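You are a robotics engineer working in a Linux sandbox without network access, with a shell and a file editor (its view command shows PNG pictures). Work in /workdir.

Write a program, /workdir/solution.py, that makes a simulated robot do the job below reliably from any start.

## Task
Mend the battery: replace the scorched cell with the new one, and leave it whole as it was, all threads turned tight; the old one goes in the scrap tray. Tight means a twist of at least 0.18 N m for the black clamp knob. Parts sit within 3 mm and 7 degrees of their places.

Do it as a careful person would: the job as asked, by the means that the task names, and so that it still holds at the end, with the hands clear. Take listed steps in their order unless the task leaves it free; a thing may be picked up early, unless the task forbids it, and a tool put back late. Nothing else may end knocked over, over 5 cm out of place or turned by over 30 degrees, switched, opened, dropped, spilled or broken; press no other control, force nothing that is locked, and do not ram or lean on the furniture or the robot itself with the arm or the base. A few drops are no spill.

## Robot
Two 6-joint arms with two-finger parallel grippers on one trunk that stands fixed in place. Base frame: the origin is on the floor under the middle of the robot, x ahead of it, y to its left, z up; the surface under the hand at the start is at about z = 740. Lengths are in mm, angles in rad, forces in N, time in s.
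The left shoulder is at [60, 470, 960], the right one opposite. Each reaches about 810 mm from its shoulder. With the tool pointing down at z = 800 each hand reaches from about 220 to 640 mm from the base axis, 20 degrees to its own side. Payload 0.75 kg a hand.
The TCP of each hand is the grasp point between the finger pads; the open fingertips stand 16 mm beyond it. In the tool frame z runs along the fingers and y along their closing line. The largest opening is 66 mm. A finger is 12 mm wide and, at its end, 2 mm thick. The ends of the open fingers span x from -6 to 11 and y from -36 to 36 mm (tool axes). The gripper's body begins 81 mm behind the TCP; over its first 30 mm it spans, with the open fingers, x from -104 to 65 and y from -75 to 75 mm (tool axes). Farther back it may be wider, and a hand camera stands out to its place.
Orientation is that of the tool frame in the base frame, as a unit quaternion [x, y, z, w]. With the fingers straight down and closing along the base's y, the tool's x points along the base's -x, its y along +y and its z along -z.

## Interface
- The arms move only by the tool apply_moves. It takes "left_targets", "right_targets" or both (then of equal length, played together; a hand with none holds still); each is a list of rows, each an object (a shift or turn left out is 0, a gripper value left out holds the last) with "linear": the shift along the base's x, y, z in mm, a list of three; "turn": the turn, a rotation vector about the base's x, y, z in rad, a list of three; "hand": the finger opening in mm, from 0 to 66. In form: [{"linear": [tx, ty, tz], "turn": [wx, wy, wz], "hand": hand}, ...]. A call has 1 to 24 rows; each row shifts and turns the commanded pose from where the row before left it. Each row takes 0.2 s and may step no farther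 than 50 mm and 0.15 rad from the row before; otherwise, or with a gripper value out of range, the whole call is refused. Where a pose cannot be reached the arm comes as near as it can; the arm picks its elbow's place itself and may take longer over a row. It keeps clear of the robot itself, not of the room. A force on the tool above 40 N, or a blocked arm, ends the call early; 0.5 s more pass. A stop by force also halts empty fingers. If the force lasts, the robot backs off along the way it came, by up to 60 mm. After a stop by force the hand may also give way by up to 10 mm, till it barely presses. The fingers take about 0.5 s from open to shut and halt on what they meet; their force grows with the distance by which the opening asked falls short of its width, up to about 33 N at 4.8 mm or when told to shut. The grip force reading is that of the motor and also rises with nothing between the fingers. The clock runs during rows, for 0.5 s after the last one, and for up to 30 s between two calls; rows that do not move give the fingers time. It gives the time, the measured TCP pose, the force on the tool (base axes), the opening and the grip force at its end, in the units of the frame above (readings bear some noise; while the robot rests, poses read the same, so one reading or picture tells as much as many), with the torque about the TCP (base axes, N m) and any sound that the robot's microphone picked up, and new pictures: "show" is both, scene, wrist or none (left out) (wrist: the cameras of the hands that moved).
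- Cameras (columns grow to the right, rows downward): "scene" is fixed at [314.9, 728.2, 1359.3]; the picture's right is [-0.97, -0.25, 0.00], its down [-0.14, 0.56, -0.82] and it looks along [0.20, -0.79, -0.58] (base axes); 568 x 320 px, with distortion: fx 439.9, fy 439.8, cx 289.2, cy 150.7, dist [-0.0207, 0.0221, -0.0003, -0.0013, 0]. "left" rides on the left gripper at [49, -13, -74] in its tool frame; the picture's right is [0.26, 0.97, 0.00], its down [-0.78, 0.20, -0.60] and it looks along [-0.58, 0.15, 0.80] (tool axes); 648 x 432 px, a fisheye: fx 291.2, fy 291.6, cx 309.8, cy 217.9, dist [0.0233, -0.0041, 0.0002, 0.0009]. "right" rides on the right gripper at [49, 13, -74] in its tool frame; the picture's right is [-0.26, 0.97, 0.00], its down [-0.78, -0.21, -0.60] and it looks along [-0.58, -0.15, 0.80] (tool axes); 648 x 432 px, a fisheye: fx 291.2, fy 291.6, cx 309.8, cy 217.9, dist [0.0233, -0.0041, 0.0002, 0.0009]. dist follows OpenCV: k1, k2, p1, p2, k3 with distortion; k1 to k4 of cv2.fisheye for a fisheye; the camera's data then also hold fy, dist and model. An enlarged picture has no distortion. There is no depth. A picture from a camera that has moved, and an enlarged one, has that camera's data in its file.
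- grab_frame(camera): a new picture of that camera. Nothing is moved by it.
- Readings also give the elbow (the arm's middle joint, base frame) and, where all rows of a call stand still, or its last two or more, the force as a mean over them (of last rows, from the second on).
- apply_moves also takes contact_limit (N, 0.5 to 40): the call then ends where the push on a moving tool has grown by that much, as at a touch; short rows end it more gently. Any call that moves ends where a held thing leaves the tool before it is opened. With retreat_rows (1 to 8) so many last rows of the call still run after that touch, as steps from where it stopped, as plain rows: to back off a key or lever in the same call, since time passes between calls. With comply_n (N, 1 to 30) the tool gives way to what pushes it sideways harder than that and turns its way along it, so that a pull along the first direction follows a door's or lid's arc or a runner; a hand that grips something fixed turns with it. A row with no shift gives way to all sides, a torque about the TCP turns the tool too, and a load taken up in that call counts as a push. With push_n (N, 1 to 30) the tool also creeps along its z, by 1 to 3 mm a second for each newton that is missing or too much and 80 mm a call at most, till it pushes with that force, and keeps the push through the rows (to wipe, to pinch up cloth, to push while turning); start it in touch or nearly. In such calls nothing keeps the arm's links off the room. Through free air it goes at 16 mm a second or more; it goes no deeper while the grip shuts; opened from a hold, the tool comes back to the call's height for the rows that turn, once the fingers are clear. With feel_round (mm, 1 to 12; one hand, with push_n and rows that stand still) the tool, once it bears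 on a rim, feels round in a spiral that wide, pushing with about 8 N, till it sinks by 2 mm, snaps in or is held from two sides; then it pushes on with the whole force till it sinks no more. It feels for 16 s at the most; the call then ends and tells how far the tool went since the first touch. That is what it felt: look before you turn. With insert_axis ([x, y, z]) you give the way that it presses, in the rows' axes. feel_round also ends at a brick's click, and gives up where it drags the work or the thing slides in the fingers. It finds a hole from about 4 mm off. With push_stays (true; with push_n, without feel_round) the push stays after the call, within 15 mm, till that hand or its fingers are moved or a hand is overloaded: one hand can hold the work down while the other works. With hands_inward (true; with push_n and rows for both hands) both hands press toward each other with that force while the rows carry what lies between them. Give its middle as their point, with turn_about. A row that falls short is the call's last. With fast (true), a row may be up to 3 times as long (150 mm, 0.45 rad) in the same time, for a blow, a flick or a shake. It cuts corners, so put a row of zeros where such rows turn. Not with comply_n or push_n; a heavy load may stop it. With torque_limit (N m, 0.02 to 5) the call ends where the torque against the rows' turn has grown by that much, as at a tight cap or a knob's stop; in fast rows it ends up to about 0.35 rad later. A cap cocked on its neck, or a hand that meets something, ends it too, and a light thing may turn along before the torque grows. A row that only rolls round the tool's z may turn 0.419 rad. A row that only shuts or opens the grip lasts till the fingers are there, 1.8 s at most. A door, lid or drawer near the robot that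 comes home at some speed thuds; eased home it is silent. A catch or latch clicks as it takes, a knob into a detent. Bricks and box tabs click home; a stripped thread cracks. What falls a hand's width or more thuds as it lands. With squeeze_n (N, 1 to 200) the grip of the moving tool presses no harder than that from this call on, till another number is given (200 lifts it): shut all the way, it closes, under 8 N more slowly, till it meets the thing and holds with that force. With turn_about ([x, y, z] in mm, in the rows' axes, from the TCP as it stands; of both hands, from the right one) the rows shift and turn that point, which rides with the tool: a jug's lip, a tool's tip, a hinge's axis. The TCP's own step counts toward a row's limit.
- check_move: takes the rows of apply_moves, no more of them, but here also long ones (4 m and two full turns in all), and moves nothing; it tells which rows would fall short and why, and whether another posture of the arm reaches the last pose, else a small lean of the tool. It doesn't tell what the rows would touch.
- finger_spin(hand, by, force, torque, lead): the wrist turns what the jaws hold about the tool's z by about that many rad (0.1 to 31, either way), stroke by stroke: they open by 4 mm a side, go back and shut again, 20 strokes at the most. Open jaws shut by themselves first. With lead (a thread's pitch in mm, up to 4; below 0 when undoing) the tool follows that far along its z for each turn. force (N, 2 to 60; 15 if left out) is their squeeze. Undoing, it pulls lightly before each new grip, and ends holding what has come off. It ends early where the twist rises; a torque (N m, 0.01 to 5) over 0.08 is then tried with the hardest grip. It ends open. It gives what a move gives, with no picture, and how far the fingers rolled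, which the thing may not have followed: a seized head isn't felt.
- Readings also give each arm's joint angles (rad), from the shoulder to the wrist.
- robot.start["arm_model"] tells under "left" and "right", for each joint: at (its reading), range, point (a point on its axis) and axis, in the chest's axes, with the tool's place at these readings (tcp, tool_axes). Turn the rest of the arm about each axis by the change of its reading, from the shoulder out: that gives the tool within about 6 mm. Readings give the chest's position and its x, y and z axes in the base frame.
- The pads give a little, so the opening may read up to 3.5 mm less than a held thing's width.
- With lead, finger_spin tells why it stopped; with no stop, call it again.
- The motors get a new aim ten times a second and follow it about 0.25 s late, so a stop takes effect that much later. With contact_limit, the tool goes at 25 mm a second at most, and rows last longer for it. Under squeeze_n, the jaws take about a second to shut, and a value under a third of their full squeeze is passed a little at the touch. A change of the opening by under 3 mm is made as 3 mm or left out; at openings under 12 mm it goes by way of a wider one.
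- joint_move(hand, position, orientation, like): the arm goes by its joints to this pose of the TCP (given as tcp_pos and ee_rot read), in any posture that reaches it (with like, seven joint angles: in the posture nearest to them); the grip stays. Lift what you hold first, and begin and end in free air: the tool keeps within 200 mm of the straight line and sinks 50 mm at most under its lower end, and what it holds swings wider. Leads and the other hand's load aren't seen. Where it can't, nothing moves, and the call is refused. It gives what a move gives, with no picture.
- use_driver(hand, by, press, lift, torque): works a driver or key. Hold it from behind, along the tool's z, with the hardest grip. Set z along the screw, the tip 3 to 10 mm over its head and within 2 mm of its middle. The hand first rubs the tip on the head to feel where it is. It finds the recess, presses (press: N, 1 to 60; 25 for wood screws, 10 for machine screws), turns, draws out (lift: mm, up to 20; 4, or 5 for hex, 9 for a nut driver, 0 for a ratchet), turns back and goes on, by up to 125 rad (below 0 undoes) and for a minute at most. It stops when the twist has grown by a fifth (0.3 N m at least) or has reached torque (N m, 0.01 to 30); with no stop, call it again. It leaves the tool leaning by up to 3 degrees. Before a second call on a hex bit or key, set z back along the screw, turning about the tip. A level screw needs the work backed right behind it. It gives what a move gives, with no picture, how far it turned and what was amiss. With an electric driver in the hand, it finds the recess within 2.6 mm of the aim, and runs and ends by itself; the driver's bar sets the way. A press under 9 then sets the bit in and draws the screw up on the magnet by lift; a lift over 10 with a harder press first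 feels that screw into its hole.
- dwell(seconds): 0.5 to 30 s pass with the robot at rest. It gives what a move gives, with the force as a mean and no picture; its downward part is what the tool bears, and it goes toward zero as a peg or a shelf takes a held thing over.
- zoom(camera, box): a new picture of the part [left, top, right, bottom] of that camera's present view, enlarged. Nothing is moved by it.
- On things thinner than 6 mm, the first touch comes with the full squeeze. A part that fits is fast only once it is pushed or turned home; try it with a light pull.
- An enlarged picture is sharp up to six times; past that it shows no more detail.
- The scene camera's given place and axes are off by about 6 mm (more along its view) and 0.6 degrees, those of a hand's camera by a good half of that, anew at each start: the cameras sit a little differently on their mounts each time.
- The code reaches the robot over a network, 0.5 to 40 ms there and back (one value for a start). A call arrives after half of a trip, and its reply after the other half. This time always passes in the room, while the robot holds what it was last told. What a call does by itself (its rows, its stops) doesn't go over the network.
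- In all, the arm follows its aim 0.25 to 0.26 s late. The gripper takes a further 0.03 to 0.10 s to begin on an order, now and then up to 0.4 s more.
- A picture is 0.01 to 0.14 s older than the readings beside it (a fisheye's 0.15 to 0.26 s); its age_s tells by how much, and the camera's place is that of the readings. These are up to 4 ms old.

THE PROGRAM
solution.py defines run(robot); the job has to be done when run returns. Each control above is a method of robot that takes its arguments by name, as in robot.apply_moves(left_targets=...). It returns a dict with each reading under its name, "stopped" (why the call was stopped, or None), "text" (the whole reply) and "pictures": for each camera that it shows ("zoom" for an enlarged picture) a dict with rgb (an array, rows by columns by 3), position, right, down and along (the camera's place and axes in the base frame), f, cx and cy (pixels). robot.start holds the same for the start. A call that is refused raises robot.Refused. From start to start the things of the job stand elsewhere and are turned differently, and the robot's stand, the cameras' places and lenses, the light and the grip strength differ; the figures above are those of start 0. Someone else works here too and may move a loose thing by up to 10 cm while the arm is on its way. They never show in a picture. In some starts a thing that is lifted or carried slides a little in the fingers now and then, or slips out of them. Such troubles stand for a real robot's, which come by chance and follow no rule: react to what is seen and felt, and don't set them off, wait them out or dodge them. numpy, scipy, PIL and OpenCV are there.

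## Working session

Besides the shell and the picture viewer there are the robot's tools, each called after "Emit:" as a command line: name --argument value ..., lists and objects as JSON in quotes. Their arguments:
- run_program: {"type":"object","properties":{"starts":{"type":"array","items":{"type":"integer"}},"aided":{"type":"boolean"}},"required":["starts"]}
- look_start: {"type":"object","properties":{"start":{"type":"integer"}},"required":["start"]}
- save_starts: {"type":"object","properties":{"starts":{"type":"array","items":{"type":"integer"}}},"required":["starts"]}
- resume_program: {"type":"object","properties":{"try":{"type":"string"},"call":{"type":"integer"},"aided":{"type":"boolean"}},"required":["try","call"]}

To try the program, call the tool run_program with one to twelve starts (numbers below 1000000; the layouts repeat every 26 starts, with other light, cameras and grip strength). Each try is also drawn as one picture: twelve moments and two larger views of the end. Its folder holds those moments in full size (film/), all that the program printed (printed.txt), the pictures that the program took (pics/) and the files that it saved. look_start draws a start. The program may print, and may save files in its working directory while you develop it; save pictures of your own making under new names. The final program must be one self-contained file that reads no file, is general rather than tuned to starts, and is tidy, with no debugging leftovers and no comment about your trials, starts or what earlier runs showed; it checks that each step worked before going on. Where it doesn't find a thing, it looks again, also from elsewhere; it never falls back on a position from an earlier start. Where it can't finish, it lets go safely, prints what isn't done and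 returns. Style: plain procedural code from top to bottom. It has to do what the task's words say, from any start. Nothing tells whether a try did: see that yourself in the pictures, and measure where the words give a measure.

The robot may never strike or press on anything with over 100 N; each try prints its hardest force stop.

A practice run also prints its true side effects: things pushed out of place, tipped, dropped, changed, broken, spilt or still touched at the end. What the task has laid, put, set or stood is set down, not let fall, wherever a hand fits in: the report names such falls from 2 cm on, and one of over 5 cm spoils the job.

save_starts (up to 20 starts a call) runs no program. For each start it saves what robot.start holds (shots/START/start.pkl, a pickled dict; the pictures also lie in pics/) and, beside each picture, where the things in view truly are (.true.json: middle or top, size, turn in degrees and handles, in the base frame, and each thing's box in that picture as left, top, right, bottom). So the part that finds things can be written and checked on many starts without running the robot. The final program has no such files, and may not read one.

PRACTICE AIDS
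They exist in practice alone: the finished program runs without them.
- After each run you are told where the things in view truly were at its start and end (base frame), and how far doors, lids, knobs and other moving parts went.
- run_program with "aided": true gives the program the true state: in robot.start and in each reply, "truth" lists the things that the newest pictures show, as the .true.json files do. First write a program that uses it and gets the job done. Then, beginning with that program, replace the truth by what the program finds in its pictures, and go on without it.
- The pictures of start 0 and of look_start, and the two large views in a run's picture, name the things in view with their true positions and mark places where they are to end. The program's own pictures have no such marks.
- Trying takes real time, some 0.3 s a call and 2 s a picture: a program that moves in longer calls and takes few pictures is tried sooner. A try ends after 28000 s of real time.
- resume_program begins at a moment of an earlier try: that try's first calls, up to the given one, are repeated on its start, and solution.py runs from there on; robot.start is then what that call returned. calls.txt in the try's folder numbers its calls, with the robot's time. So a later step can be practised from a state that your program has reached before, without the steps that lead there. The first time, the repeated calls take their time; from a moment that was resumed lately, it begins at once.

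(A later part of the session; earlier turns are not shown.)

```bash
cd /workdir && cat dev/p0_head.py dev/p1_geom.py dev/p2_fit.py
```

```text
"""Mends the battery: knob off, lid off, scorched cell to the scrap tray, new cell in, lid on, knob tight.

Lengths are in mm. Poses are 4 x 4 matrices in the base frame.
The arms' readings are corrected by fitting the parts' shapes to the pictures of the hand cameras.
"""
import time
from itertools import product

import cv2
import numpy as np
from numpy.linalg import inv, norm
from scipy.optimize import least_squares, minimize
from scipy.spatial.transform import Rotation as Rot

HANDS = ("left", "right")
TABLE = 740.0
UP = np.array([0, 0, 1.0])

# A shape is a list of (kind, x, y, half sizes or radius, foot, top). Rings and lines are edges without a body.
CASE_TOP, CELL_SEAT, LID_SEAT, KNOB_SEAT, ROD_TOP = 29.5, 10.0, 70.0, 84.0, 95.0
SOCKETS = [(-14, -14), (-14, 14), (14, -14), (14, 14)]
CASE = [("box", 0, 0, (38.1, 58.1), 0.3, 5.6), ("box", 0, 0, (35, 35), 5.6, 18), ("box", 0, 0, (28, 28), 18, CASE_TOP),
        ("rod", 0, 0, 3, CASE_TOP, ROD_TOP)]
CELL = [("rod", 0, 0, 9.15, 0.4, 63.3), ("ring", 0, 0, 7.05, 64.2, 64.2), ("ring", 0, 0, 3.8, 64.9, 64.9)]
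LID = [("box", 0, 0, (28, 28), 0, 14)]
KNOB = [("rod", 0, 0, 14, 5.4, 14.8)]
TRAY = [("box", 0, 0, (60, 45), 0, 28)]
TRAY_FLOOR = 4.0
CELLS = ["old cell", "second cell", "third cell", "fourth cell"]
# The things to handle: shape, height of the TCP over the foot when gripped, width, and opening to come with.
PARTS = {"knob": (KNOB, 22, 28, 39), "lid": (LID, 20, 56, 66), "old cell": (CELL, 54, 18, 30),
         "new cell": (CELL, 54, 18, 30), "tray": (TRAY, None, None, None),
         **{name: (CELL, None, None, None) for name in CELLS[1:]}}
# The length of the knob's thread, the wrist's turn in one stroke (rad), and the twist that is tight (N m).
THREAD, STROKE, TIGHT = 6.0, 4.5, 0.18

# The middles of the squares of the table's map.
SQUARE = 5
MAP = np.stack(np.meshgrid(np.arange(120, 900, SQUARE), np.arange(-600, 700, SQUARE), [TABLE], indexing="ij"), -1)[:, :, 0]

# Half the dead band that friction gives each joint (rad), and how stiff the joint is (N mm a rad).
BAND = np.array([5.5, 15, 8.2, 3, 1.5, 6]) / 1000
STIFFNESS = np.array([43, 190, 170, 78, 37, 10]) * 1000
# Parts of a hand camera's picture to enlarge.
CLOSE, WIDE = [165, 20, 455, 310], [95, 0, 525, 400]

STATE, ARMS, THINGS = {}, {}, {}


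# ---------------------------------------------------------------- frames

def frame(R=np.eye(3), p=(0, 0, 0)):
    T = np.eye(4)
    T[:3, :3], T[:3, 3] = R, p
    return T


def shift(x, y, z):
    return frame(p=(x, y, z))


def turn(axis, degrees):
    return frame(Rot.from_euler(axis, degrees, degrees=True).as_matrix())


def carry(T, points):
    return np.asarray(points, float) @ T[:3, :3].T + T[:3, 3]


def rotvec(T):
    return Rot.from_matrix(T[:3, :3]).as_rotvec()


def nudged(T, move, spin=(0, 0, 0)):
    """T shifted, and turned about its own origin, both in the outer frame's axes."""
    return frame(Rot.from_rotvec(spin).as_matrix() @ T[:3, :3], T[:3, 3] + move)


def above(T, height):
    return nudged(T, height * UP)


def between(A, B):
    """The shift and the turn that take pose A to pose B."""
    return B[:3, 3] - A[:3, 3], rotvec(B[:3, :3] @ A[:3, :3].T)


def unit(v):
    return v / np.maximum(norm(v, axis=-1, keepdims=True), 1e-9)


def wrap(degrees, period=360):
    return (degrees + period / 2) % period - period / 2


def heading(v):
    return np.degrees(np.arctan2(v[1], v[0]))


def ahead(degrees):
    return np.array([np.cos(np.radians(degrees)), np.sin(np.radians(degrees)), 0])


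def swing(a, b):
    """The shortest turn that takes direction a to direction b."""
    cross = np.cross(a, b)
    return unit(cross) * np.arctan2(norm(cross), np.dot(a, b))


def lean(T):
    return np.degrees(np.arccos(np.clip(T[2, 2], -1, 1)))


# ---------------------------------------------------------------- fitting shapes to the edges in a picture

def project(pic, points):
    """Pixels of points given in the camera's frame."""
    return points[..., :2] / np.maximum(points[..., 2:], 1.0) * pic["f"] + [pic["cx"], pic["cy"]]


def rays(pic, pixels):
    flat = (np.asarray(pixels, float) - [pic["cx"], pic["cy"]]) / pic["f"]
    return np.concatenate([flat, np.ones_like(flat[..., :1])], -1)


def hidden(shape, points, eye):
    """Which points lie behind or inside the shape's solids, seen from the eye."""
    ray = eye - points
    ray[np.abs(ray) < 1e-6] = 1e-6
    out = np.zeros(len(points), bool)
    for kind, x, y, size, z0, z1 in shape:
        if kind in ("ring", "line"):
            continue
        half = np.broadcast_to(size, 2) - 0.15
        a = (np.r_[[x, y] - half, z0 + 0.15] - points) / ray
        b = (np.r_[[x, y] + half, z1 - 0.15] - points) / ray
        enter, leave = np.minimum(a, b).max(1), np.maximum(a, b).min(1)
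        if kind == "rod":
            off, flat = points[:, :2] - [x, y], ray[:, :2]
            square = (flat ** 2).sum(1)
            middle = -(off * flat).sum(1) / square
            chord = np.sqrt(np.maximum(middle ** 2 - ((off ** 2).sum(1) - half[0] ** 2) / square, 0))
            enter, leave = np.maximum(enter, middle - chord), np.minimum(leave, middle + chord)
        out |= leave > np.maximum(enter, 0)
    return out


def outline(shape, eye, step):
    """Points and tangents along those edges of a shape that show from the eye."""
    points, tangents = [], []
    for kind, x, y, size, z0, z1 in shape:
        if kind == "line":
            lines = [((x[0], y[0], z0), (x[1], y[1], z1))]
        elif kind == "box":
            corners = [(x + i * size[0], y + j * size[1]) for i, j in ((-1, -1), (1, -1), (1, 1), (-1, 1))]
            lines = [((*corners[k - 1], z), (*corners[k], z)) for k in range(4) for z in (z0, z1)]
            lines += [((*c, z0), (*c, z1)) for c in corners]
        else:
            a = np.linspace(0, 2 * np.pi, max(12, int(2 * np.pi * size / step)), endpoint=False)
            for z in {z0, z1}:
                points.append(np.c_[x + size * np.cos(a), y + size * np.sin(a), z + 0 * a])
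                tangents.append(np.c_[-np.sin(a), np.cos(a), 0 * a])
            to_eye = eye[:2] - [x, y]
            lines = []
            if kind == "rod" and norm(to_eye) > 1.05 * size:
                for side in (-1, 1):
                    c = [x, y] + size * ahead(heading(to_eye) + side * np.degrees(np.arccos(size / norm(to_eye))))[:2]
                    lines.append(((*c, z0), (*c, z1)))
        for a, b in np.array(lines, float).reshape(-1, 2, 3):
            n = int(norm(b - a) / step)
            points.append(a + (b - a) * np.linspace(0, 1, n + 2)[1:-1, None])
            tangents.append(np.tile(unit(b - a), (n, 1)))
    points, tangents = np.concatenate(points), np.concatenate(tangents)
    seen = ~hidden(shape, points, eye) & (norm(np.cross(tangents, unit(eye - points)), axis=1) > 0.2)
    return points[seen], tangents[seen]


def edge_points(pic, shape, T, step):
    """The outline's points that the picture shows, with their pixels and the normals there."""
    points, tangents = outline(shape, inv(T)[:3, 3], step)
    pixels = project(pic, carry(T, points))
    along = unit(project(pic, carry(T, points + 0.1 * tangents)) - pixels)
    rows, cols = pic["blind"].shape
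    seen = (pixels > 4).all(1) & (pixels < [cols - 5, rows - 5]).all(1)
    seen[seen] = ~pic["blind"][pixels[seen, 1].astype(int), pixels[seen, 0].astype(int)]
    return points[seen], pixels[seen], np.c_[-along[seen, 1], along[seen, 0]]


def edge_hits(pic, pixels, normals, reach):
    """Offsets along each normal of the four sharpest edges within reach, and their weights."""
    s = np.arange(-reach - 5, reach + 6.0)
    profile = 0
    for aside in (-2, -1, 0, 1, 2):
        grid = pixels[:, None] + s[None, :, None] * normals[:, None] + aside * (normals[:, ::-1] * [1, -1])[:, None]
        profile = profile + cv2.remap(pic["tone"], grid.astype(np.float32), None, cv2.INTER_LINEAR,
                                      borderMode=cv2.BORDER_REPLICATE) / 5
    slope = norm(profile[:, 2:] - profile[:, :-2], axis=2) / 2
    here, before, after = slope[:, 4:-4], slope[:, 3:-5], slope[:, 5:-3]
    sharp = here - np.minimum(slope[:, :-8], slope[:, 8:])
    sharp = np.where((here >= before) & (here > after), sharp, 0)
    exact = s[5:-5] + 0.5 * (before - after) / np.minimum(before - 2 * here + after, -1e-6)
    best = np.argsort(-sharp, axis=1)[:, :4]
    weight = np.clip((np.take_along_axis(sharp, best, 1) - 0.7) / 2.5, 0, 1)
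    return np.where(weight > 0, np.take_along_axis(exact, best, 1), 0), weight


def likely_shifts(pic, pixels, normals, reach):
    """The picture shifts, up to reach, under which an outline lies best on edges that run its way."""
    if "ridges" not in pic:
        small = cv2.resize(pic["tone"], None, fx=0.5, fy=0.5, interpolation=cv2.INTER_AREA)
        small = small - cv2.GaussianBlur(small, (0, 0), 2.5)
        gx, gy = cv2.Sobel(small, -1, 1, 0) / 8, cv2.Sobel(small, -1, 0, 1) / 8
        pic["ridges"] = []
        for a in np.arange(8) * np.pi / 8:
            across = norm(gx * np.cos(a) + gy * np.sin(a), axis=2) - 1.5 * norm(gy * np.cos(a) - gx * np.sin(a), axis=2)
            ridge = cv2.dilate(np.clip(across / 3, 0, 1).astype(np.float32), np.ones((3, 3)))
            ridge[pic["blind"][::2, ::2]] = 0.2
            pic["ridges"].append(cv2.GaussianBlur(ridge, (0, 0), 1.2))
    r = int(reach / 2) + 1
    ridges = [np.pad(ridge, r, constant_values=0.2) for ridge in pic["ridges"]]
    ways = np.round(np.arctan2(normals[:, 1], normals[:, 0]) * 8 / np.pi).astype(int) % 8
    total = sum(ridges[k][y:y + 2 * r + 1, x:x + 2 * r + 1] for k, (x, y) in zip(ways, (pixels / 2).astype(int)))
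    ys, xs = np.nonzero((total == cv2.dilate(total, np.ones((5, 5)))) & (total > 0.8 * total.max()))
    order = np.argsort(-total[ys, xs])[:3]
    return 2.0 * (np.c_[xs, ys][order] - r)


def pose_step(pic, T, points, normals, miss, weights, guess, doubt):
    """One least-squares step that moves the points' pixels by miss along the normals, held back by the guess."""
    stiff = 1 / np.r_[[doubt[0]] * 3, np.radians([doubt[1], doubt[1], doubt[2]])] ** 2
    seen = carry(T, points)
    grad = np.c_[normals, -(normals * seen[:, :2]).sum(1) / seen[:, 2]] * pic["f"] / seen[:, 2:] @ T[:3, :3]
    J = np.c_[grad, np.cross(points, grad)]
    back = inv(T) @ guess
    change = np.linalg.solve(J.T * weights @ J + np.diag(stiff),
                             J.T * weights @ miss + stiff * np.r_[back[:3, 3], rotvec(back)])
    return T @ frame(Rot.from_rotvec(change[3:]).as_matrix(), change[:3])


def settle(pic, shape, T, guess, doubt, step):
    """Pulls a pose onto the nearest edges. Gives the pose and the share of the outline that lies on edges."""
    share = 0.0
    for reach, widths in ((12, (6, 5, 4)), (8, (3.5, 3, 2.5, 2)), (5, (1.6, 1.3, 1, 0.8))):
        points, pixels, normals = edge_points(pic, shape, T, step)
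        if len(points) < 20:
            return T, 0.0
        offsets, weights = edge_hits(pic, pixels, normals, reach)
        every = np.arange(len(points))
        for width in widths:
            miss = offsets - ((project(pic, carry(T, points)) - pixels) * normals).sum(1)[:, None]
            pull = weights / (1 + (miss / width) ** 2) ** 2
            pick = pull.argmax(1)
            miss = miss[every, pick]
            T = pose_step(pic, T, points, normals, miss, pull[every, pick] / (1.5 + width / 2) ** 2, guess, doubt)
        share = np.mean(np.minimum(2 * weights[every, pick], 1) / (1 + (miss / 1.5) ** 4))
    return T, share


def fit(pic, shape, guess, reach, doubt):
    """A shape's pose in the camera's frame, and how well it fits.

    reach is how far to search (mm); doubt is that of the guess: place (mm), lean and turn (degrees).
    The upper and the lower half of the outline are also sought apart, which finds a lean.
    """
    scale = pic["f"] / max(guess[2, 3], 50)
    step = max(4 / scale, 0.8)
    points, pixels, normals = edge_points(pic, shape, guess, step)
    if len(points) < 20:
        return guess, 0.0
    moves = [(m, m) for m in [np.zeros(2), *likely_shifts(pic, pixels, normals, reach * scale)]]
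    upper = points[:, 2] > (points[:, 2].min() + points[:, 2].max()) / 2
    if np.ptp(points[:, 2]) > 35 and min(upper.sum(), (~upper).sum()) > 15:
        moves += product(*[likely_shifts(pic, pixels[half], normals[half], reach * scale) for half in (upper, ~upper)])
    best, best_merit = (guess, 0.0), -1.0
    twice, axes = np.repeat(points, 2, 0), np.tile(np.eye(2), (len(points), 1))
    for high, low in moves:
        T, aim = guess, pixels + np.where(upper[:, None], high, low)
        for _ in range(2):
            miss = (aim - project(pic, carry(T, points))).ravel()
            T = pose_step(pic, T, twice, axes, miss, np.full(len(miss), 1 / len(points)), guess, doubt)
        T, share = settle(pic, shape, T, guess, doubt, step)
        off = inv(guess) @ T
        surprise = np.r_[off[:3, 3] / doubt[0], np.degrees(rotvec(off)) / [doubt[1], doubt[1], doubt[2]]]
        merit = share - 0.003 * (surprise ** 2).sum()
        if merit > best_merit:
            best, best_merit = (T, share), merit
    return best


def best_fit(pic, shape, guesses, reach, doubt):
    return max((fit(pic, shape, guess, reach, doubt) for guess in guesses), key=lambda pair: pair[1])
```

```bash
cd /workdir && cat dev/p3_arm.py dev/p4_look.py dev/p5_plan.py
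```

```text
# ---------------------------------------------------------------- moving the arms

def act(control, **arguments):
    reply = getattr(STATE["robot"], control)(**arguments)
    if "left_tcp_pos" in reply:
        STATE["now"] = reply
    return reply


def opening(hand):
    return STATE["now"][hand + "_width"]


def joints(hand):
    return np.array(STATE["now"][hand + "_joint angles"])


def read_pose(hand):
    now = STATE["now"]
    return frame(Rot.from_quat(now[hand + "_ee_rot"]).as_matrix(), now[hand + "_tcp_pos"])


def outward(hand, T):
    return heading(T[:3, 3] - ARMS[hand]["shoulder"])


def posture(hand, T):
    """The axes of the arm's six joints, and a point on each, when its tool is at a pose."""
    shoulder, (upper, fore, last) = ARMS[hand]["shoulder"], ARMS[hand]["links"]
    wrist = T[:3, 3] - last * T[:3, 2]
    far, yaw = norm(wrist - shoulder), heading(wrist - shoulder)
    slope = np.arcsin((wrist - shoulder)[2] / far)
    slope -= np.arccos(np.clip((fore ** 2 + far ** 2 - upper ** 2) / (2 * fore * far), -1, 1))
    forearm, side = ahead(yaw) * np.cos(slope) + UP * np.sin(slope), ahead(yaw + 90)
    axes = [UP, side, side, forearm, unit(np.cross(forearm, T[:3, 2])), T[:3, 2]]
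    return np.array(axes), np.array([shoulder, shoulder, wrist - fore * forearm, wrist, wrist, wrist])


def bent(hand, T, angles):
    """Where the tool gets from a pose when the joints turn by these angles."""
    axes, pivots = posture(hand, T)
    for R, pivot in zip(Rot.from_rotvec(axes * angles[:, None]).as_matrix()[::-1], pivots[::-1]):
        T = frame(R, pivot - R @ pivot) @ T
    return T


def true_pose(hand, reading):
    arm = ARMS[hand]
    return nudged(arm["base"] @ bent(hand, reading, arm["offsets"]), *arm["error"])


def reading_for(hand, true):
    arm = ARMS[hand]
    return bent(hand, inv(arm["base"]) @ nudged(true, *-arm["error"]), -arm["offsets"])


def correct(hand, true):
    """Notes the small error that the joints' offsets leave at this place."""
    arm = ARMS[hand]
    arm["error"] = np.array(between(arm["base"] @ bent(hand, read_pose(hand), arm["offsets"]), true))


def tool(hand):
    return true_pose(hand, read_pose(hand))


def tip(hand):
    """The pose of what the hand holds, or of the empty tool. Goals are given for this pose."""
    return tool(hand) @ ARMS[hand]["grip"]


def pointing(yaw, tilt=0):
    """The tool pointing down and, by tilt, toward yaw; its fingers close level."""
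    return turn("z", yaw) @ turn("y", 180 - tilt)


def camera_pose(pic):
    return frame(Rot.from_matrix(np.c_[pic["right"], pic["down"], pic["along"]]).as_matrix(), pic["position"])


def set_up_arm(hand):
    start = STATE["robot"].start
    model = start["arm_model"][hand]
    points = np.array([*model["point"][1::2], model["tcp"]]) + start["chest position"]
    ARMS[hand] = {"shoulder": points[0], "links": norm(np.diff(points, axis=0), axis=1),
                  "mount": inv(read_pose(hand)) @ camera_pose(start["pictures"][hand]), "calibrated": 0.0,
                  "sightings": [], "base": np.eye(4), "offsets": np.zeros(6), "error": np.zeros((2, 3)),
                  "command": read_pose(hand), "sure": False, "slack": np.zeros(6),
                  "holds": None, "grip": np.eye(4), "parked": True}


def jacobian(hand, point=None):
    axes, pivots = posture(hand, read_pose(hand))
    return np.c_[np.cross(axes, (read_pose(hand)[:3, 3] if point is None else point) - pivots), axes].T


def lead(hand):
    """How far each joint's command is ahead of the joint."""
    return np.linalg.solve(jacobian(hand), np.concatenate(between(read_pose(hand), ARMS[hand]["command"])))


def force(hand):
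    return np.array(STATE["now"][hand + "_wrist_force"])


def follow_slack(hand, rows, gained):
    """Keeps track of where each joint stands in its dead band, from the last rows and the lead that they gained.

    The friction in the force reading tells the same for the shoulder and the elbow.
    """
    arm, asked = ARMS[hand], np.linalg.solve(jacobian(hand), rows.sum(0))
    slack = np.clip(arm["slack"] + gained, -BAND, BAND)
    slack += np.clip((asked - gained) * np.sign(asked) / 0.004, 0, 1) * (np.sign(asked) * BAND - slack)
    wrist = carry(read_pose(hand), (0, 0, -arm["links"][2]))
    felt = (force(hand) @ jacobian(hand, wrist)[:3])[1:3] * -13e-6 + [0.0047, 0.0022]
    slack[1:3] += (0.57 if rows[:, 3:].any() else 0.19) * (felt - slack[1:3])
    slack[0] = lead(hand)[0]
    arm["slack"] = np.clip(slack, -BAND, BAND)


def play_rows(hand, steps, width=None, **options):
    """Runs rows of shift and turn and keeps track of the commanded pose. A stop that wasn't asked for is an error."""
    arm, steps = ARMS[hand], np.array(steps, float)
    steps[:, :3] = np.diff(steps[:, :3].cumsum(0).round(1), axis=0, prepend=0)
    for first in range(0, len(steps), 24):
        part, before = steps[first:first + 24], lead(hand)
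        rows = [{"linear": step[:3].round(1).tolist(), "turn": step[3:].tolist()} for step in part]
        if width is not None:
            rows[0]["hand"] = float(width)
        stopped = act("apply_moves", **{hand + "_targets": rows}, **options)["stopped"]
        if stopped:
            arm.update(command=read_pose(hand), sure=False, slack=np.zeros(6))
            if "torque_limit" in options:
                return stopped
            raise RuntimeError(f"the {hand} arm was stopped: {stopped}")
        for step in part:
            arm["command"] = nudged(arm["command"], step[:3], step[3:])
        follow_slack(hand, part[-6:], lead(hand) - before)
    return None


def command_anew(hand):
    """After a stop, sets the commanded pose outright, so that it is known exactly again."""
    T = ARMS[hand]["command"]
    if not ARMS[hand]["sure"]:
        act("joint_move", hand=hand, position=T[:3, 3].tolist(), like=joints(hand).tolist(),
            orientation=Rot.from_matrix(T[:3, :3]).as_quat().tolist())
        ARMS[hand]["sure"] = True


def split(step, pace):
    """A shift and turn cut into rows no longer than pace."""
    count = int(np.ceil(max(norm(step[:3]) / pace, norm(step[3:]) / min(pace / 200, 0.14), 1e-6)))
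    return [step / count] * count


def best_shift(hand, move, loose):
    """The commanded shift that moves the tip as asked, through the joints' dead bands. Height counts less."""
    J, to_joints = jacobian(hand, tip(hand)[:3, 3])[:3], inv(jacobian(hand))[:, :3]
    grid = carry(turn("z", outward(hand, tip(hand))), list(product(range(-6, 7), range(-6, 7), range(-16, 17, 2))))
    best = move
    for spacing in (1.2, 0.4, 0.13, 0.04):
        shifts = best + spacing * grid
        ahead_by = ARMS[hand]["slack"] + shifts @ to_joints.T
        miss = (ahead_by - np.clip(ahead_by, -BAND, BAND)) @ J.T - move
        best = shifts[np.argmin(((miss / [0.15, 0.15, loose]) ** 2).sum(1) + 0.25 * norm(shifts - move, axis=1))]
    return best


def steer(hand, goal, turning=False, loose=0.7, pace=3):
    """One short, straight move. Rows that turn make the wrist tremble, so fine moves only shift."""
    arm, J = ARMS[hand], jacobian(hand)
    if turning:
        want = np.concatenate(between(tool(hand), goal @ inv(arm["grip"])))
        change = np.linalg.solve(J, want)
        take_up = (np.sign(change) * BAND - arm["slack"]) * np.clip(np.abs(change) / 0.004, 0, 1)
        rows = split(J @ take_up, 8) + split(want, pace)
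    else:
        rows = split(np.r_[best_shift(hand, between(tip(hand), goal)[0], loose), 0, 0, 0], pace)
    play_rows(hand, rows + [np.zeros(6)])


def is_at(hand, goal, within, loose, degrees):
    move, spin = between(tip(hand), goal)
    return norm(move[:2]) < within and abs(move[2]) < loose and np.degrees(norm(spin)) < degrees


def go_exactly(hand, goal, within=0.5, loose=1.5, degrees=1.0):
    """Steers until the tip rests at a nearby pose: within so many mm sideways, loose mm in height, and degrees."""
    goal = within_reach(hand, goal)
    for count in range(16):
        ease = 1 + max(count - 5, 0) / 8
        if is_at(hand, goal, within * ease, loose * ease, degrees * ease * (1.3 if count else 1)):
            return
        move, spin = between(tip(hand), goal)
        far = norm(move[:2]) > 6 or move[2] > 6
        steer(hand, goal, far or np.degrees(norm(spin)) > degrees * ease * (1.3 if count else 0.8), loose / 2,
              np.clip(norm(move) / 4, 3, 10))
    raise RuntimeError(f"the {hand} hand doesn't come to rest where it should")


def press(hand, newtons):
    """Commands the tip so much farther down that it bears on what it touches with that much more force."""
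    give = jacobian(hand, tip(hand)[:3, 3])[2] * -newtons / STIFFNESS
    play_rows(hand, split(np.r_[(jacobian(hand) @ give)[:3], 0, 0, 0], 2))


def stretch(hand, T):
    """By how many mm a tool pose is beyond the arm's reach."""
    arm, T = ARMS[hand], reading_for(hand, T)
    return norm(T[:3, 3] - arm["links"][2] * T[:3, 2] + 10 * UP - arm["shoulder"]) - arm["links"][:2].sum() + 7


def within_reach(hand, goal):
    """A goal for the tip, leaned about the tip as far as the arm needs to reach it."""
    axis = ahead(outward(hand, goal) - 90)
    for _ in range(12):
        goal = nudged(goal, 0, axis * np.clip(stretch(hand, goal @ inv(ARMS[hand]["grip"])), 0, 30) / 250)
    return goal


def blend(hand, A, B, share):
    """A tool pose between two others, turning the way round that the wrist allows."""
    yaws = [outward(hand, T) + wrap(heading(T[:3, 1]) - 90 - outward(hand, T)) for T in (A, B)]
    first, last = [turn("z", -yaw) @ frame(T[:3, :3]) for yaw, T in zip(yaws, (A, B))]
    T = turn("z", yaws[0] + share * (yaws[1] - yaws[0])) @ nudged(first, 0, share * between(first, last)[1])
    return frame(T[:3, :3], A[:3, 3] + share * (B[:3, 3] - A[:3, 3]))


def path_through(hand, poses, pace):
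    path = [poses[0]]
    for A, B in zip(poses, poses[1:]):
        count = len(split(2.1 * np.concatenate(between(A, blend(hand, A, B, 0.5))), pace))
        path += [blend(hand, A, B, (k + 1) / count) for k in range(count)]
    return path


def sweep(hand, goals, pace=25, width=None):
    """A plain move through free air, good to a centimetre. The arm's sag is allowed for."""
    arm, other = ARMS[hand], HANDS[hand == "left"]
    if not ARMS[other]["parked"]:
        park(other)
    arm["parked"] = False
    path = path_through(hand, [tool(hand)] + [within_reach(hand, T) @ inv(arm["grip"]) for T in goals], pace)
    commands = [arm["command"]]
    for T in path[1:]:
        T = reading_for(hand, T)
        out, radius = outward(hand, T), norm((T[:3, 3] - arm["shoulder"])[:2])
        commands.append(nudged(T, 0.022 * radius * UP + 3 * ahead(out), 0.026 * ahead(out - 90)))
    steps = [row for A, B in zip(commands, commands[1:]) for row in split(np.concatenate(between(A, B)), 45)]
    play_rows(hand, steps[:-1] + [steps[-1] * share for share in (0.6, 0.3, 0.1)], width)
    command_anew(hand)


def roll(hand, angle, pace=0.41, **options):
    """Turns the last joint alone; above 0 is anticlockwise from above."""
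    count = int(np.ceil(abs(angle) / pace))
    return play_rows(hand, [np.r_[0, 0, 0, -ARMS[hand]["command"][:3, 2] * angle / count]] * count, **options)


def set_fingers(hand, width, **options):
    play_rows(hand, [np.zeros(6)], width, **options)


# ---------------------------------------------------------------- looking

def finger_section(width, side, z):
    """The corners of a finger's cross-section at z in the tool's frame: near inner, far inner, near outer, far outer."""
    back = 16 - z
    return [(x, side * (width / 2 + y), z) for y in (0.105 * back, 1.37 + 0.467 * back)
            for x in (8.32 + 0.185 * back, -1.52 - 0.361 * back)]


def finger_edges(width):
    edges = []
    for side in (-1, 1):
        tip, root = finger_section(width, side, 16), finger_section(width, side, -6)
        for a, b in ((tip[0], tip[1]), (tip[0], tip[1]), (tip[1], root[1]), (tip[2], root[2])):
            edges.append(("line", (a[0], b[0]), (a[1], b[1]), 0, a[2], b[2]))
    return edges


def corners(shape):
    """Points whose hull is the shape's."""
    points = []
    for kind, x, y, size, z0, z1 in shape:
        if kind == "box":
            points += product((x - size[0], x + size[0]), (y - size[1], y + size[1]), (z0, z1))
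        elif kind == "rod":
            points += [ahead(a) * size + (x, y, z) for a in range(0, 360, 24) for z in (z0, z1)]
    return np.array(points, float)


def shade(pic, points, grow=0):
    """The pixels that the hull of these points covers."""
    mask = np.zeros(pic["rgb"].shape[:2], np.uint8)
    seen = carry(inv(pic["pose"]), points)
    if seen[:, 2].max() > 5:
        hull = cv2.convexHull(np.clip(project(pic, seen), -20000, 20000).round().astype(np.int32))
        cv2.fillConvexPoly(mask, hull, 1)
        if grow:
            cv2.polylines(mask, [hull], True, 1, 2 * int(grow))
    return mask > 0


def snap(hand, box=CLOSE):
    """An enlarged picture of a hand's camera, with the camera's true pose and the part that the gripper hides."""
    time.sleep(0.35)
    pic = dict(act("zoom", camera=hand, box=box)["pictures"]["zoom"])
    pic["rgb"] = np.asarray(pic["rgb"])
    pic["tone"] = cv2.GaussianBlur((255 * ((pic["rgb"] + 8.0) / 263) ** 0.6).astype(np.float32), (0, 0), 0.8)
    pic["hand"], pic["pose"] = hand, tool(hand) @ ARMS[hand]["mount"]
    width = opening(hand)
    pic["fingers"] = shade(pic, carry(tool(hand), list(product((-120, 0), (-90, 90), (-75, -66)))))
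    for side in (-1, 1):
        finger = finger_section(width, side, 16) + finger_section(width, side, -70)
        knuckle = list(product((0, 27), (side * (width / 2 + 6), side * 110), (-38, -66)))
        pic["fingers"] |= shade(pic, carry(tool(hand), finger), 6) | shade(pic, carry(tool(hand), knuckle), 6)
    pic["blind"] = pic["fingers"]
    return pic


def calibrate(hand):
    """Finds where the camera sits on the gripper from how it sees the open fingers."""
    arm = ARMS[hand]
    if arm["calibrated"] < 0.92:
        pic = snap(hand)
        pic["blind"] = np.zeros_like(pic["blind"])
        guesses = [shift(0, 0, depth) @ inv(arm["mount"]) for depth in range(-12, 13, 4)]
        T, share = best_fit(pic, finger_edges(opening(hand)), guesses, 13, (6, 0.15, 0.15))
        if share > max(0.78, arm["calibrated"]):
            arm.update(mount=inv(T), calibrated=share)


def moved(shape, x, y, z):
    return [(kind, a + x, b + y, size, z0 + z, z1 + z) for kind, a, b, size, z0, z1 in shape]


def at(x, y, z, yaw=0):
    """A pose on the battery."""
    return STATE["battery"] @ shift(x, y, z) @ turn("z", yaw)


def seat(name, x, y, z):
    THINGS[name].update(seat=(x, y, z), pose=at(x, y, z))


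def battery_shape():
    shape = CASE + [("ring", x, y, 9.5, CASE_TOP, CASE_TOP) for x, y in SOCKETS]
    for thing in THINGS.values():
        if thing["seat"]:
            shape += moved(thing["shape"], *thing["seat"])
    return shape


def look(hand, box=CLOSE):
    """A picture in which what the hand holds is masked. In a close one it is measured first, as it may have slid."""
    arm, pic = ARMS[hand], snap(hand, box)
    if arm["holds"]:
        shape = THINGS[arm["holds"]]["shape"]
        if box is CLOSE:
            guess, doubt = inv(arm["mount"]) @ arm["grip"], np.array([2, 1.5, 1.5 if shape == LID else 0.01])
            T, share = fit(pic, shape, guess, 6, doubt)
            if share < 0.7:
                far, far_share = fit(pic, shape, guess, 14, 4 * doubt)
                T, share = (far, far_share) if far_share > share + 0.1 else (T, share)
            if share > 0.5:
                arm["grip"] = arm["mount"] @ T
        pic["blind"] = pic["blind"] | shade(pic, carry(tip(hand), corners(shape)), 6)
    return pic


def sight_battery(hand, reach=8, doubt=(3, 0.7, 0.7)):
    """Corrects the arm's readings by a picture of the battery, and gives that picture."""
    pic = look(hand)
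    for wider in (1, 3):
        T, share = fit(pic, battery_shape(), inv(pic["pose"]) @ STATE["battery"], reach * wider, np.multiply(doubt, wider))
        if share > 0.5:
            pic["pose"] = STATE["battery"] @ inv(T)
            correct(hand, pic["pose"] @ inv(ARMS[hand]["mount"]))
            return pic
    raise RuntimeError("the battery doesn't look as it should")


def sight(pic, name, reach, doubt):
    """Measures an upright thing near where it is thought to be. Tells whether it is there."""
    thing = THINGS[name]
    T, share = fit(pic, thing["shape"], inv(pic["pose"]) @ thing["pose"], reach,
                   (doubt, 0.7, 5 if thing["shape"][0][0] == "box" else 0.01))
    if share > 0.55:
        thing["pose"] = pic["pose"] @ T
    return share > 0.55


# ---------------------------------------------------------------- choosing postures and paths

def squares(points):
    """The rows and columns of the table's map under these points."""
    index = np.round((np.asarray(points)[..., :2] - MAP[0, 0, :2]) / SQUARE).astype(int)
    index = np.clip(index, 0, np.array(MAP.shape[:2]) - 1)
    return index[..., 0], index[..., 1]


def footprint(pose, shape, margin):
    mask = np.zeros(MAP.shape[:2], np.uint8)
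    rows, cols = squares(carry(pose, corners(shape)))
    cv2.fillConvexPoly(mask, cv2.convexHull(np.c_[cols, rows].astype(np.int32)), 1)
    return cv2.distanceTransform(1 - mask, cv2.DIST_L2, 5) * SQUARE <= margin


def skyline(margin, without=()):
    """The height of what stands on each square of the table, or within margin of it."""
    size = 2 * int(margin / SQUARE) + 1
    heights = TABLE + cv2.dilate(STATE["clutter"], cv2.getStructuringElement(cv2.MORPH_ELLIPSE, (size, size)))
    solids = [(STATE["battery"], [part]) for part in CASE]
    solids += [(thing["pose"], thing["shape"]) for name, thing in THINGS.items()
               if name not in without and thing["pose"] is not None]
    for pose, shape in solids:
        heights = np.maximum(heights, footprint(pose, shape, margin) * carry(pose, corners(shape))[:, 2].max())
    return heights


def hand_points(width):
    """Points on the underside of the gripper, in the tool's frame."""
    points = [p for side in (-1, 1) for z in range(16, -75, -10) for p in finger_section(width, side, z)]
    return np.array(points + list(product(range(-125, 75, 15), range(-75, 76, 15), [-72])))


def headroom(heights, points):
    return (points[:, 2] - heights[squares(points)]).min()


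def awkward(hand, T):
    """How badly a tool pose suits the arm's joints. Under 1 it can be used."""
    axes, pivots = posture(hand, T)
    bend, fore_roll, hand_roll = np.arccos(np.clip([axes[3] @ axes[5], axes[4] @ axes[2], axes[4] @ T[:3, 1]], -1, 1))
    far = norm(pivots[3] + 10 * UP - pivots[0])
    over = np.array([(far - ARMS[hand]["links"][:2].sum() + 7) / 12, (260 - far) / 30, (0.5 - bend) / 0.15,
                     (bend - 1.9) / 0.15, (fore_roll - 1.0) / 0.4, (hand_roll - 2.0) / 0.5])
    return (np.maximum(over + 0.5, 0) ** 2).sum() / 2.25 + 0.03 * (fore_roll + hand_roll)


def crowded(T, heights, width):
    """How near the gripper comes to the things around, the table apart. Under 1 it is clear."""
    points = carry(T, hand_points(width))
    return max(25 - headroom(np.where(heights > TABLE + 1, heights, 0), points), 0) / 20


def grasp(name, tilt):
    """The tool's pose on a thing, in the thing's frame."""
    return shift(0, 0, THINGS[name]["grasp"]) @ pointing(0, tilt)


def standing(position, yaw):
    return frame(p=position) @ turn("z", yaw)


def held_tilt(hand):
    return 180 - lean(ARMS[hand]["grip"])


def best_yaw(hand, name, position, tilt, heights):
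    """How bad the best way to face a thing at a position is, and that way. The lid is faced by one of its sides."""
    yaws = outward(hand, frame(p=position)) + np.arange(-120, 121, 15)
    if name == "lid" and THINGS[name]["pose"] is not None:
        yaws = heading(THINGS[name]["pose"][:3, 0]) + np.arange(0, 360, 90)
    poses = [standing(position, yaw) @ grasp(name, tilt) for yaw in yaws]
    return min((np.hypot(awkward(hand, above(T, 30)), crowded(T, heights, THINGS[name]["open"])), yaw)
               for T, yaw in zip(poses, yaws))


def free_spot(hand, taker, tilt):
    """An open place near the battery where a hand can stand what it holds, and the taker can take it with a tilt."""
    name, heights = ARMS[hand]["holds"], skyline(8)
    room = cv2.distanceTransform(((skyline(0) <= TABLE + 1) & STATE["bare"]).astype(np.uint8), cv2.DIST_L2, 5) * SQUARE
    cost = np.maximum(85 - room, 0) / 30 + np.abs(norm(MAP - at(0, 0, 0)[:3, 3], axis=2) - 150) / 300 + 100 * (room < 45)
    for arm, best in ((hand, 470 + 2 * held_tilt(hand)), (taker, 470 + 2 * tilt)):
        cost += np.maximum(np.abs(norm((MAP - ARMS[arm]["shoulder"])[..., :2], axis=2) - best) - 70, 0) ** 2 / 1500
    options = []
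    for _ in range(12):
        square = np.unravel_index(cost.argmin(), cost.shape)
        badness, yaw = best_yaw(hand, name, MAP[square], held_tilt(hand), heights)
        badness = np.array([badness, best_yaw(taker, name, MAP[square], tilt, heights)[0]])
        options.append((cost[square] + (badness + 2 * badness ** 2).sum(), yaw, square))
        cost[norm(MAP - MAP[square], axis=2) < 35] = 1000
    badness, yaw, square = min(options)
    if badness > 50:
        raise RuntimeError(f"there is no free place for the {name}")
    return standing(MAP[square], yaw)


def travel(hand, goal, width=None):
    """Takes the tip to a pose in free air: up as far as needed to clear all things, across, and down."""
    arm, heights = ARMS[hand], skyline(22)
    points = hand_points(max(opening(hand), width or 0))
    if arm["holds"]:
        points = np.r_[points, carry(arm["grip"], corners(THINGS[arm["holds"]]["shape"])), [arm["grip"][:3, 3]]]
    ends = [tip(hand), goal]
    for level in TABLE + np.arange(85 if norm(between(*ends)[0][:2]) > 30 else 35, 200, 10):
        high = [above(T, max(level - T[2, 3], 0)) for T in ends]
        path = path_through(hand, [T @ inv(arm["grip"]) for T in high], 15)
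        if min(headroom(heights, carry(T, points)) for T in path) > 20:
            break
    sweep(hand, high + [goal], 20 if arm["holds"] else 28, width)


def park(hand):
    """Takes a hand up and to its own side, out of the other's way."""
    pose = shift(300, 330 * np.sign(ARMS[hand]["shoulder"][1]), TABLE + 290) @ pointing(0, 10) @ ARMS[hand]["grip"]
    sweep(hand, [above(tip(hand), max(TABLE + 180 - tool(hand)[2, 3], 0)), pose], 35)
    ARMS[hand]["parked"] = True
```

```bash
cd /workdir && cat dev/p6_find.py
```

```text
# ---------------------------------------------------------------- finding things

def sample(pic, image, points):
    """The values of an image where the picture shows these points, and which of them it does show."""
    seen = carry(inv(pic["pose"]), points)
    pixels = np.clip(project(pic, seen), -1, 10000).round().astype(int)
    cols, rows = np.moveaxis(np.clip(pixels, 0, np.array(image.shape[1::-1]) - 1), -1, 0)
    shown = (seen[..., 2] > 5) & (cols == pixels[..., 0]) & (rows == pixels[..., 1]) & ~pic["blind"][rows, cols]
    return image[rows, cols], shown


def mean_at(pic, image, points):
    """An image's mean over each set of points. It is lowered where less than half of them show."""
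    values, shown = sample(pic, image, points)
    return (values * shown).sum(-1) / np.maximum(shown.sum(-1), shown.shape[-1] / 2)


def paints(pic):
    """Which pixels have the colour of the table, and which that of each thing, judged against the table's."""
    if "paints" not in pic:
        logs = np.log(cv2.GaussianBlur(pic["rgb"].astype(np.float32), (0, 0), 1.3) + 4)
        colours, shown = sample(pic, logs, MAP[STATE["bare"]])
        logs -= np.median(colours[shown] if shown.sum() > 20 else logs[~pic["blind"]], 0)
        light, warm = logs.max(2), logs[..., 0] - logs[..., 2]
        red, green = logs[..., 0] - logs[..., 1], logs[..., 1] - np.maximum(logs[..., 0], logs[..., 2])
        table = (np.abs(warm) < 0.12) & (np.abs(green + 0.02) < 0.09) & (light > -1.2)
        dark = ~table & (light < -0.45) & (warm > -0.4) & (red < 0.65)
        pic["paints"] = {"table": table, "tray": red > 0.65, "lid": (warm < -0.5) & (green < -0.15),
                         "new cell": green > 0.07, "knob": dark & (green < 0.07), "old cell": dark & (green < 0.15)}
    return pic["paints"]


def likely_poses(pic, name, stances, places):
    """The few poses, best first, in which a thing would fill a patch of its colour that has the table round it."""
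    kind, _, _, size, foot, top = THINGS[name]["shape"][0]
    half, paint = np.broadcast_to(size, 2), paints(pic)[name]
    grid = np.array(list(product(np.linspace(-1.6, 1.6, 17), np.linspace(-1.6, 1.6, 17), (0.1, 0.5, 0.85))))
    extent = norm(grid[:, :2], np.inf if kind == "box" else 2, axis=1)
    grid = grid * [*half, top - foot] + foot * UP
    around = np.array([ahead(a) * (1.4 * half.max() + r) for a in range(0, 360, 15) for r in (15, 30, 45)])
    found = []
    for stance in stances:
        near = places[mean_at(pic, paint, places[:, None] + carry(stance, grid[extent < 0.9][::13])) > 0.3]
        scores = mean_at(pic, paint, near[:, None] + carry(stance, grid[extent < 0.9]))
        scores -= 0.7 * mean_at(pic, paint, near[:, None] + carry(stance, grid[extent > 1.3][::2]))
        scores -= 2 * np.maximum(0.5 - mean_at(pic, paints(pic)["table"], near[:, None] + around), 0)
        found += [(score, nudged(stance, place)) for score, place in zip(scores, near) if score > 0.3]
    poses = []
    for _, pose in sorted(found, key=lambda pair: -pair[0]):
        if len(poses) < 3 and all(norm(pose[:3, 3] - other[:3, 3]) > 2 * half.max() for other in poses):
            poses.append(pose)
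    return poses


def match_patch(pic, name, pose):
    """Shifts and turns a pose on the table until the thing covers its patch of colour. Gives it and how well it does."""
    hull = corners(THINGS[name]["shape"])
    patch = paints(pic)[name] & shade(pic, carry(pose, 1.6 * hull - 0.6 * hull.mean(0)), 4) & ~pic["blind"]

    def placed(change):
        return nudged(pose, (change[0], change[1], 0), np.radians(change[2]) * UP)

    def mismatch(change):
        covered = shade(pic, carry(placed(change), hull)) & ~pic["blind"]
        return np.count_nonzero(covered ^ patch) / max(np.count_nonzero(covered | patch), 1)

    best = np.zeros(3)
    for size in (9, -4):
        options = {"initial_simplex": best + size * np.eye(4, 3, -1), "xatol": 0.3, "fatol": 1}
        best = minimize(mismatch, best, method="Nelder-Mead", options=options).x
    return placed(best), 1 - mismatch(best)


def box_round(hand, pose, shape, margin):
    """The part of a hand camera's fisheye picture that shows a shape, and so many mm around it."""
    lens = STATE["robot"].start["pictures"][hand]
    seen = carry(inv(tool(hand) @ ARMS[hand]["mount"]) @ pose, corners(shape))
    pixels = lens["f"] * unit(seen[:, :2]) * np.arccos(unit(seen)[:, 2:]) + [lens["cx"], lens["cy"]]
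    half = np.clip(np.ptp(pixels, axis=0).max() / 2 + lens["f"] * margin / norm(seen.mean(0)), 60, 210)
    middle = np.clip((pixels.min(0) + pixels.max(0)) / 2, half, np.array(np.shape(lens["rgb"])[1::-1]) - half)
    return [int(v) for v in (*(middle - half), *(middle + half))]


def lookout(hand, x, y):
    """A high pose from which the table ahead shows above the fingers."""
    return shift(x, y, TABLE + 290) @ pointing(0.4 * outward(hand, shift(x, y, 0)), 20)


def viewpoint(hand, position, aside=0, distance=90, height=140):
    """A pose from which a position on the table shows well, seen from so many degrees aside of the arm's line."""
    yaw = outward(hand, frame(p=position)) + aside
    distance = max(distance, norm((position - ARMS[hand]["shoulder"])[:2]) - 600)
    return shift(*(position - distance * ahead(yaw))[:2], TABLE + height) @ pointing(yaw, 15)


def adjust(hand, pin):
    """Works out from a hand's sightings how far each joint's reading is off, and where the battery stands.

    With pin, that place is noted for the battery; otherwise the arm's own base is shifted to agree.
    """
    arm = ARMS[hand]
    doubt = np.r_[np.radians([0.1, 0.3, 0.5, 4, 4, 4]), 300, 300, 30]
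    readings, seen = zip(*[(reading, inv(arm["mount"] @ T)) for reading, T in arm["sightings"]])

    def battery(guess):
        return nudged(STATE["battery"], (*guess[6:8], 0), guess[8] * UP)

    def misfit(guess):
        misses = [np.concatenate(between(bent(hand, R, guess[:6]), battery(guess) @ T)) for R, T in zip(readings, seen)]
        return np.r_[np.ravel(misses / np.array([1, 1, 1.5, 0.005, 0.005, 0.005])), guess / doubt]

    best = least_squares(misfit, np.zeros(9), x_scale="jac").x
    arm.update(offsets=best[:6], base=np.eye(4) if pin else STATE["battery"] @ inv(battery(best)))
    STATE["battery"] = arm["base"] @ battery(best)
    correct(hand, STATE["battery"] @ seen[-1])
    for name, thing in THINGS.items():
        if thing["seat"]:
            seat(name, *thing["seat"])


def take_bearings(hand, pin=False, yaws=(-8, 0, 8)):
    """Corrects the arm's readings by a view of the battery from afar. Tells whether it was seen."""
    shape = battery_shape()
    pic = look(hand, box_round(hand, at(0, 0, 0), shape, 35))
    T, _ = best_fit(pic, shape, [inv(pic["pose"]) @ at(0, 0, 0, yaw) for yaw in yaws], 30, (20, 4, 6))
    T, share = fit(pic, shape, T, 5, (15, 3, 3))
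    if share < 0.68 or sample(pic, pic["blind"], carry(pic["pose"] @ T, corners(shape)))[1].mean() < 0.6:
        return False
    ARMS[hand]["sightings"].append((read_pose(hand), T))
    adjust(hand, pin)
    return True


def spot_battery(hand):
    """Looks for the battery from where the hand is, by its blue lid."""
    stances = [shift(0, 0, LID_SEAT) @ turn("z", yaw) for yaw in range(-45, 45, 15)]
    for lid in likely_poses(snap(hand, WIDE), "lid", stances, MAP.reshape(-1, 3)):
        STATE["battery"] = shift(*lid[:2, 3], TABLE)
        if take_bearings(hand, True, range(-90, 90, 15)):
            return True
    return False


def find_battery():
    for hand in HANDS[::-1]:
        calibrate(hand)
        park(hand)
    for x, y in ((320, 150), (320, 0), (220, 150), (400, 120), (300, 420)):
        for hand, side in zip(HANDS, (1, -1)):
            sweep(hand, [lookout(hand, x, side * y)], 35)
            calibrate(hand)
            if spot_battery(hand):
                return
    raise RuntimeError("the battery is nowhere to be seen")


def survey_views(hand):
    x, y, _ = at(0, 0, 0)[:3, 3]
    return [lookout(hand, x - 170, y + aside) for aside in np.array([150, 20, -100]) * np.sign(ARMS[hand]["shoulder"][1])]


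def learn_arm(hand, pin=False):
    """Takes bearings on the battery from several sides, unless that has been done."""
    arm = ARMS[hand]
    views = survey_views(hand) + [viewpoint(hand, at(0, 0, 0)[:3, 3], aside, 70, 230) for aside in (0, 40, -40)]
    for view in views:
        if len(arm["sightings"]) < 3 + pin or not arm["calibrated"]:
            travel(hand, view, 66)
            calibrate(hand)
            take_bearings(hand, pin)
    if not (arm["sightings"] and arm["calibrated"]):
        raise RuntimeError(f"the {hand} hand's camera can't take its bearings")


def overview(hand):
    """A wide picture in which the battery is masked."""
    pic = look(hand, WIDE)
    for shape in (battery_shape()[:2], battery_shape()[2:]):
        pic["blind"] = pic["blind"] | shade(pic, carry(at(0, 0, 0), corners(shape)), 5)
    return pic


def spot(hand, wide, name):
    """Looks for a thing that stands on the table in a wide picture, and makes sure of it in an enlarged one."""
    thing, shape = THINGS[name], THINGS[name]["shape"]
    places = MAP[norm(MAP - at(0, 0, 0)[:3, 3], axis=2) < 420]
    for other in {"knob", "old cell", "new cell"} - {name}:
        if THINGS[other]["pose"] is not None and name != "tray":
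            places = places[norm(places - THINGS[other]["pose"][:3, 3], axis=1) > 30]
    stances = [turn("z", yaw) for yaw in range(0, {"tray": 180, "lid": 90}.get(name, 1), 15)]
    for pose in likely_poses(wide, name, stances, places):
        if len(stances) > 1:
            pose, share = match_patch(wide, name, pose)
        if name == "tray":
            if share > 0.86:
                thing["pose"] = pose
                return True
            continue
        pic = look(hand, box_round(hand, pose, shape, 25))
        T, share = fit(pic, shape, inv(pic["pose"]) @ pose, 10, (8, 2, 6 if len(stances) > 1 else 0.01))
        if share > 0.55:
            eye, pose = pic["pose"][:3, 3], pic["pose"] @ T
            thing["pose"] = standing(eye + (pose[:3, 3] - eye) * (TABLE - eye[2]) / (pose[2, 3] - eye[2]), heading(pose[:3, 0]))
            return True
    return False


def survey(hand):
    """Finds the loose things, and maps where the table is bare and how high the rest may be.

    Behind the battery, what isn't table may rise as steeply as the leaflets do; the other things are low.
    """
    learn_arm(hand, pin=True)
    missing = [name for name in ("new cell", "tray") if THINGS[name]["pose"] is None]
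    bare, seen = np.zeros((2, *MAP.shape[:2]), bool)
    for view in survey_views(hand)[::-1]:
        travel(hand, view)
        pic = overview(hand)
        missing = [name for name in missing if not spot(hand, pic, name)]
        for thing in THINGS.values():
            if thing["pose"] is not None:
                pic["blind"] |= shade(pic, carry(thing["pose"], corners(thing["shape"])), 7)
        table, shown = sample(pic, paints(pic)["table"], MAP)
        bare, seen = bare | (table & shown), seen | shown
    depth = cv2.distanceTransform((~bare).astype(np.uint8), cv2.DIST_L2, 5) * SQUARE
    behind = np.maximum(MAP[..., 0] - at(0, 0, 0)[0, 3] - 70, 0)
    STATE["clutter"] = np.minimum(2 * depth + 10, 45 + 3 * behind) * (seen & ~bare)
    STATE["bare"] = bare


def find(hand, name):
    """Looks for a loose thing where it was last seen, from several sides, and then all round the battery."""
    centre, last = at(0, 0, 0)[:3, 3], THINGS[name]["pose"]
    views = [] if last is None else [viewpoint(hand, last[:3, 3], aside, 50, 170) for aside in (0, 45, -45)]
    views += [lookout(hand, centre[0] + x, centre[1] + y)
              for x, y in ((-170, 0), (-170, 200), (-40, 200), (-40, 0), (-100, -150), (-260, -100), (-260, 100))]
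    for view in views:
        if awkward(hand, within_reach(hand, view)) < 1:
            travel(hand, view @ ARMS[hand]["grip"])
            if spot(hand, overview(hand), name):
                return
    raise RuntimeError(f"the {name} is nowhere to be seen")


def green_tops(pic):
    """For each socket, the share of the rim of the cell in it that is green."""
    rims = np.array([[8 * ahead(a) + (x, y, CELL_SEAT + 63.8) for a in range(0, 360, 5)] for x, y in SOCKETS])
    return 1 - mean_at(pic, ~paints(pic)["new cell"], carry(at(0, 0, 0), rims))


def find_scorched(hand):
    for aside in (30, 0, -30, 60):
        travel(hand, viewpoint(hand, at(0, 0, 0)[:3, 3], aside, 45, 125), 66)
        shares = green_tops(sight_battery(hand))
        worst, second = np.argsort(shares)[:2]
        if shares[second] - shares[worst] > 0.3:
            for name, (x, y) in zip(CELLS, np.roll(SOCKETS, -worst, 0)):
                seat(name, x, y, CELL_SEAT)
            STATE["socket"] = SOCKETS[worst]
            return
    raise RuntimeError("no cell looks scorched")
```

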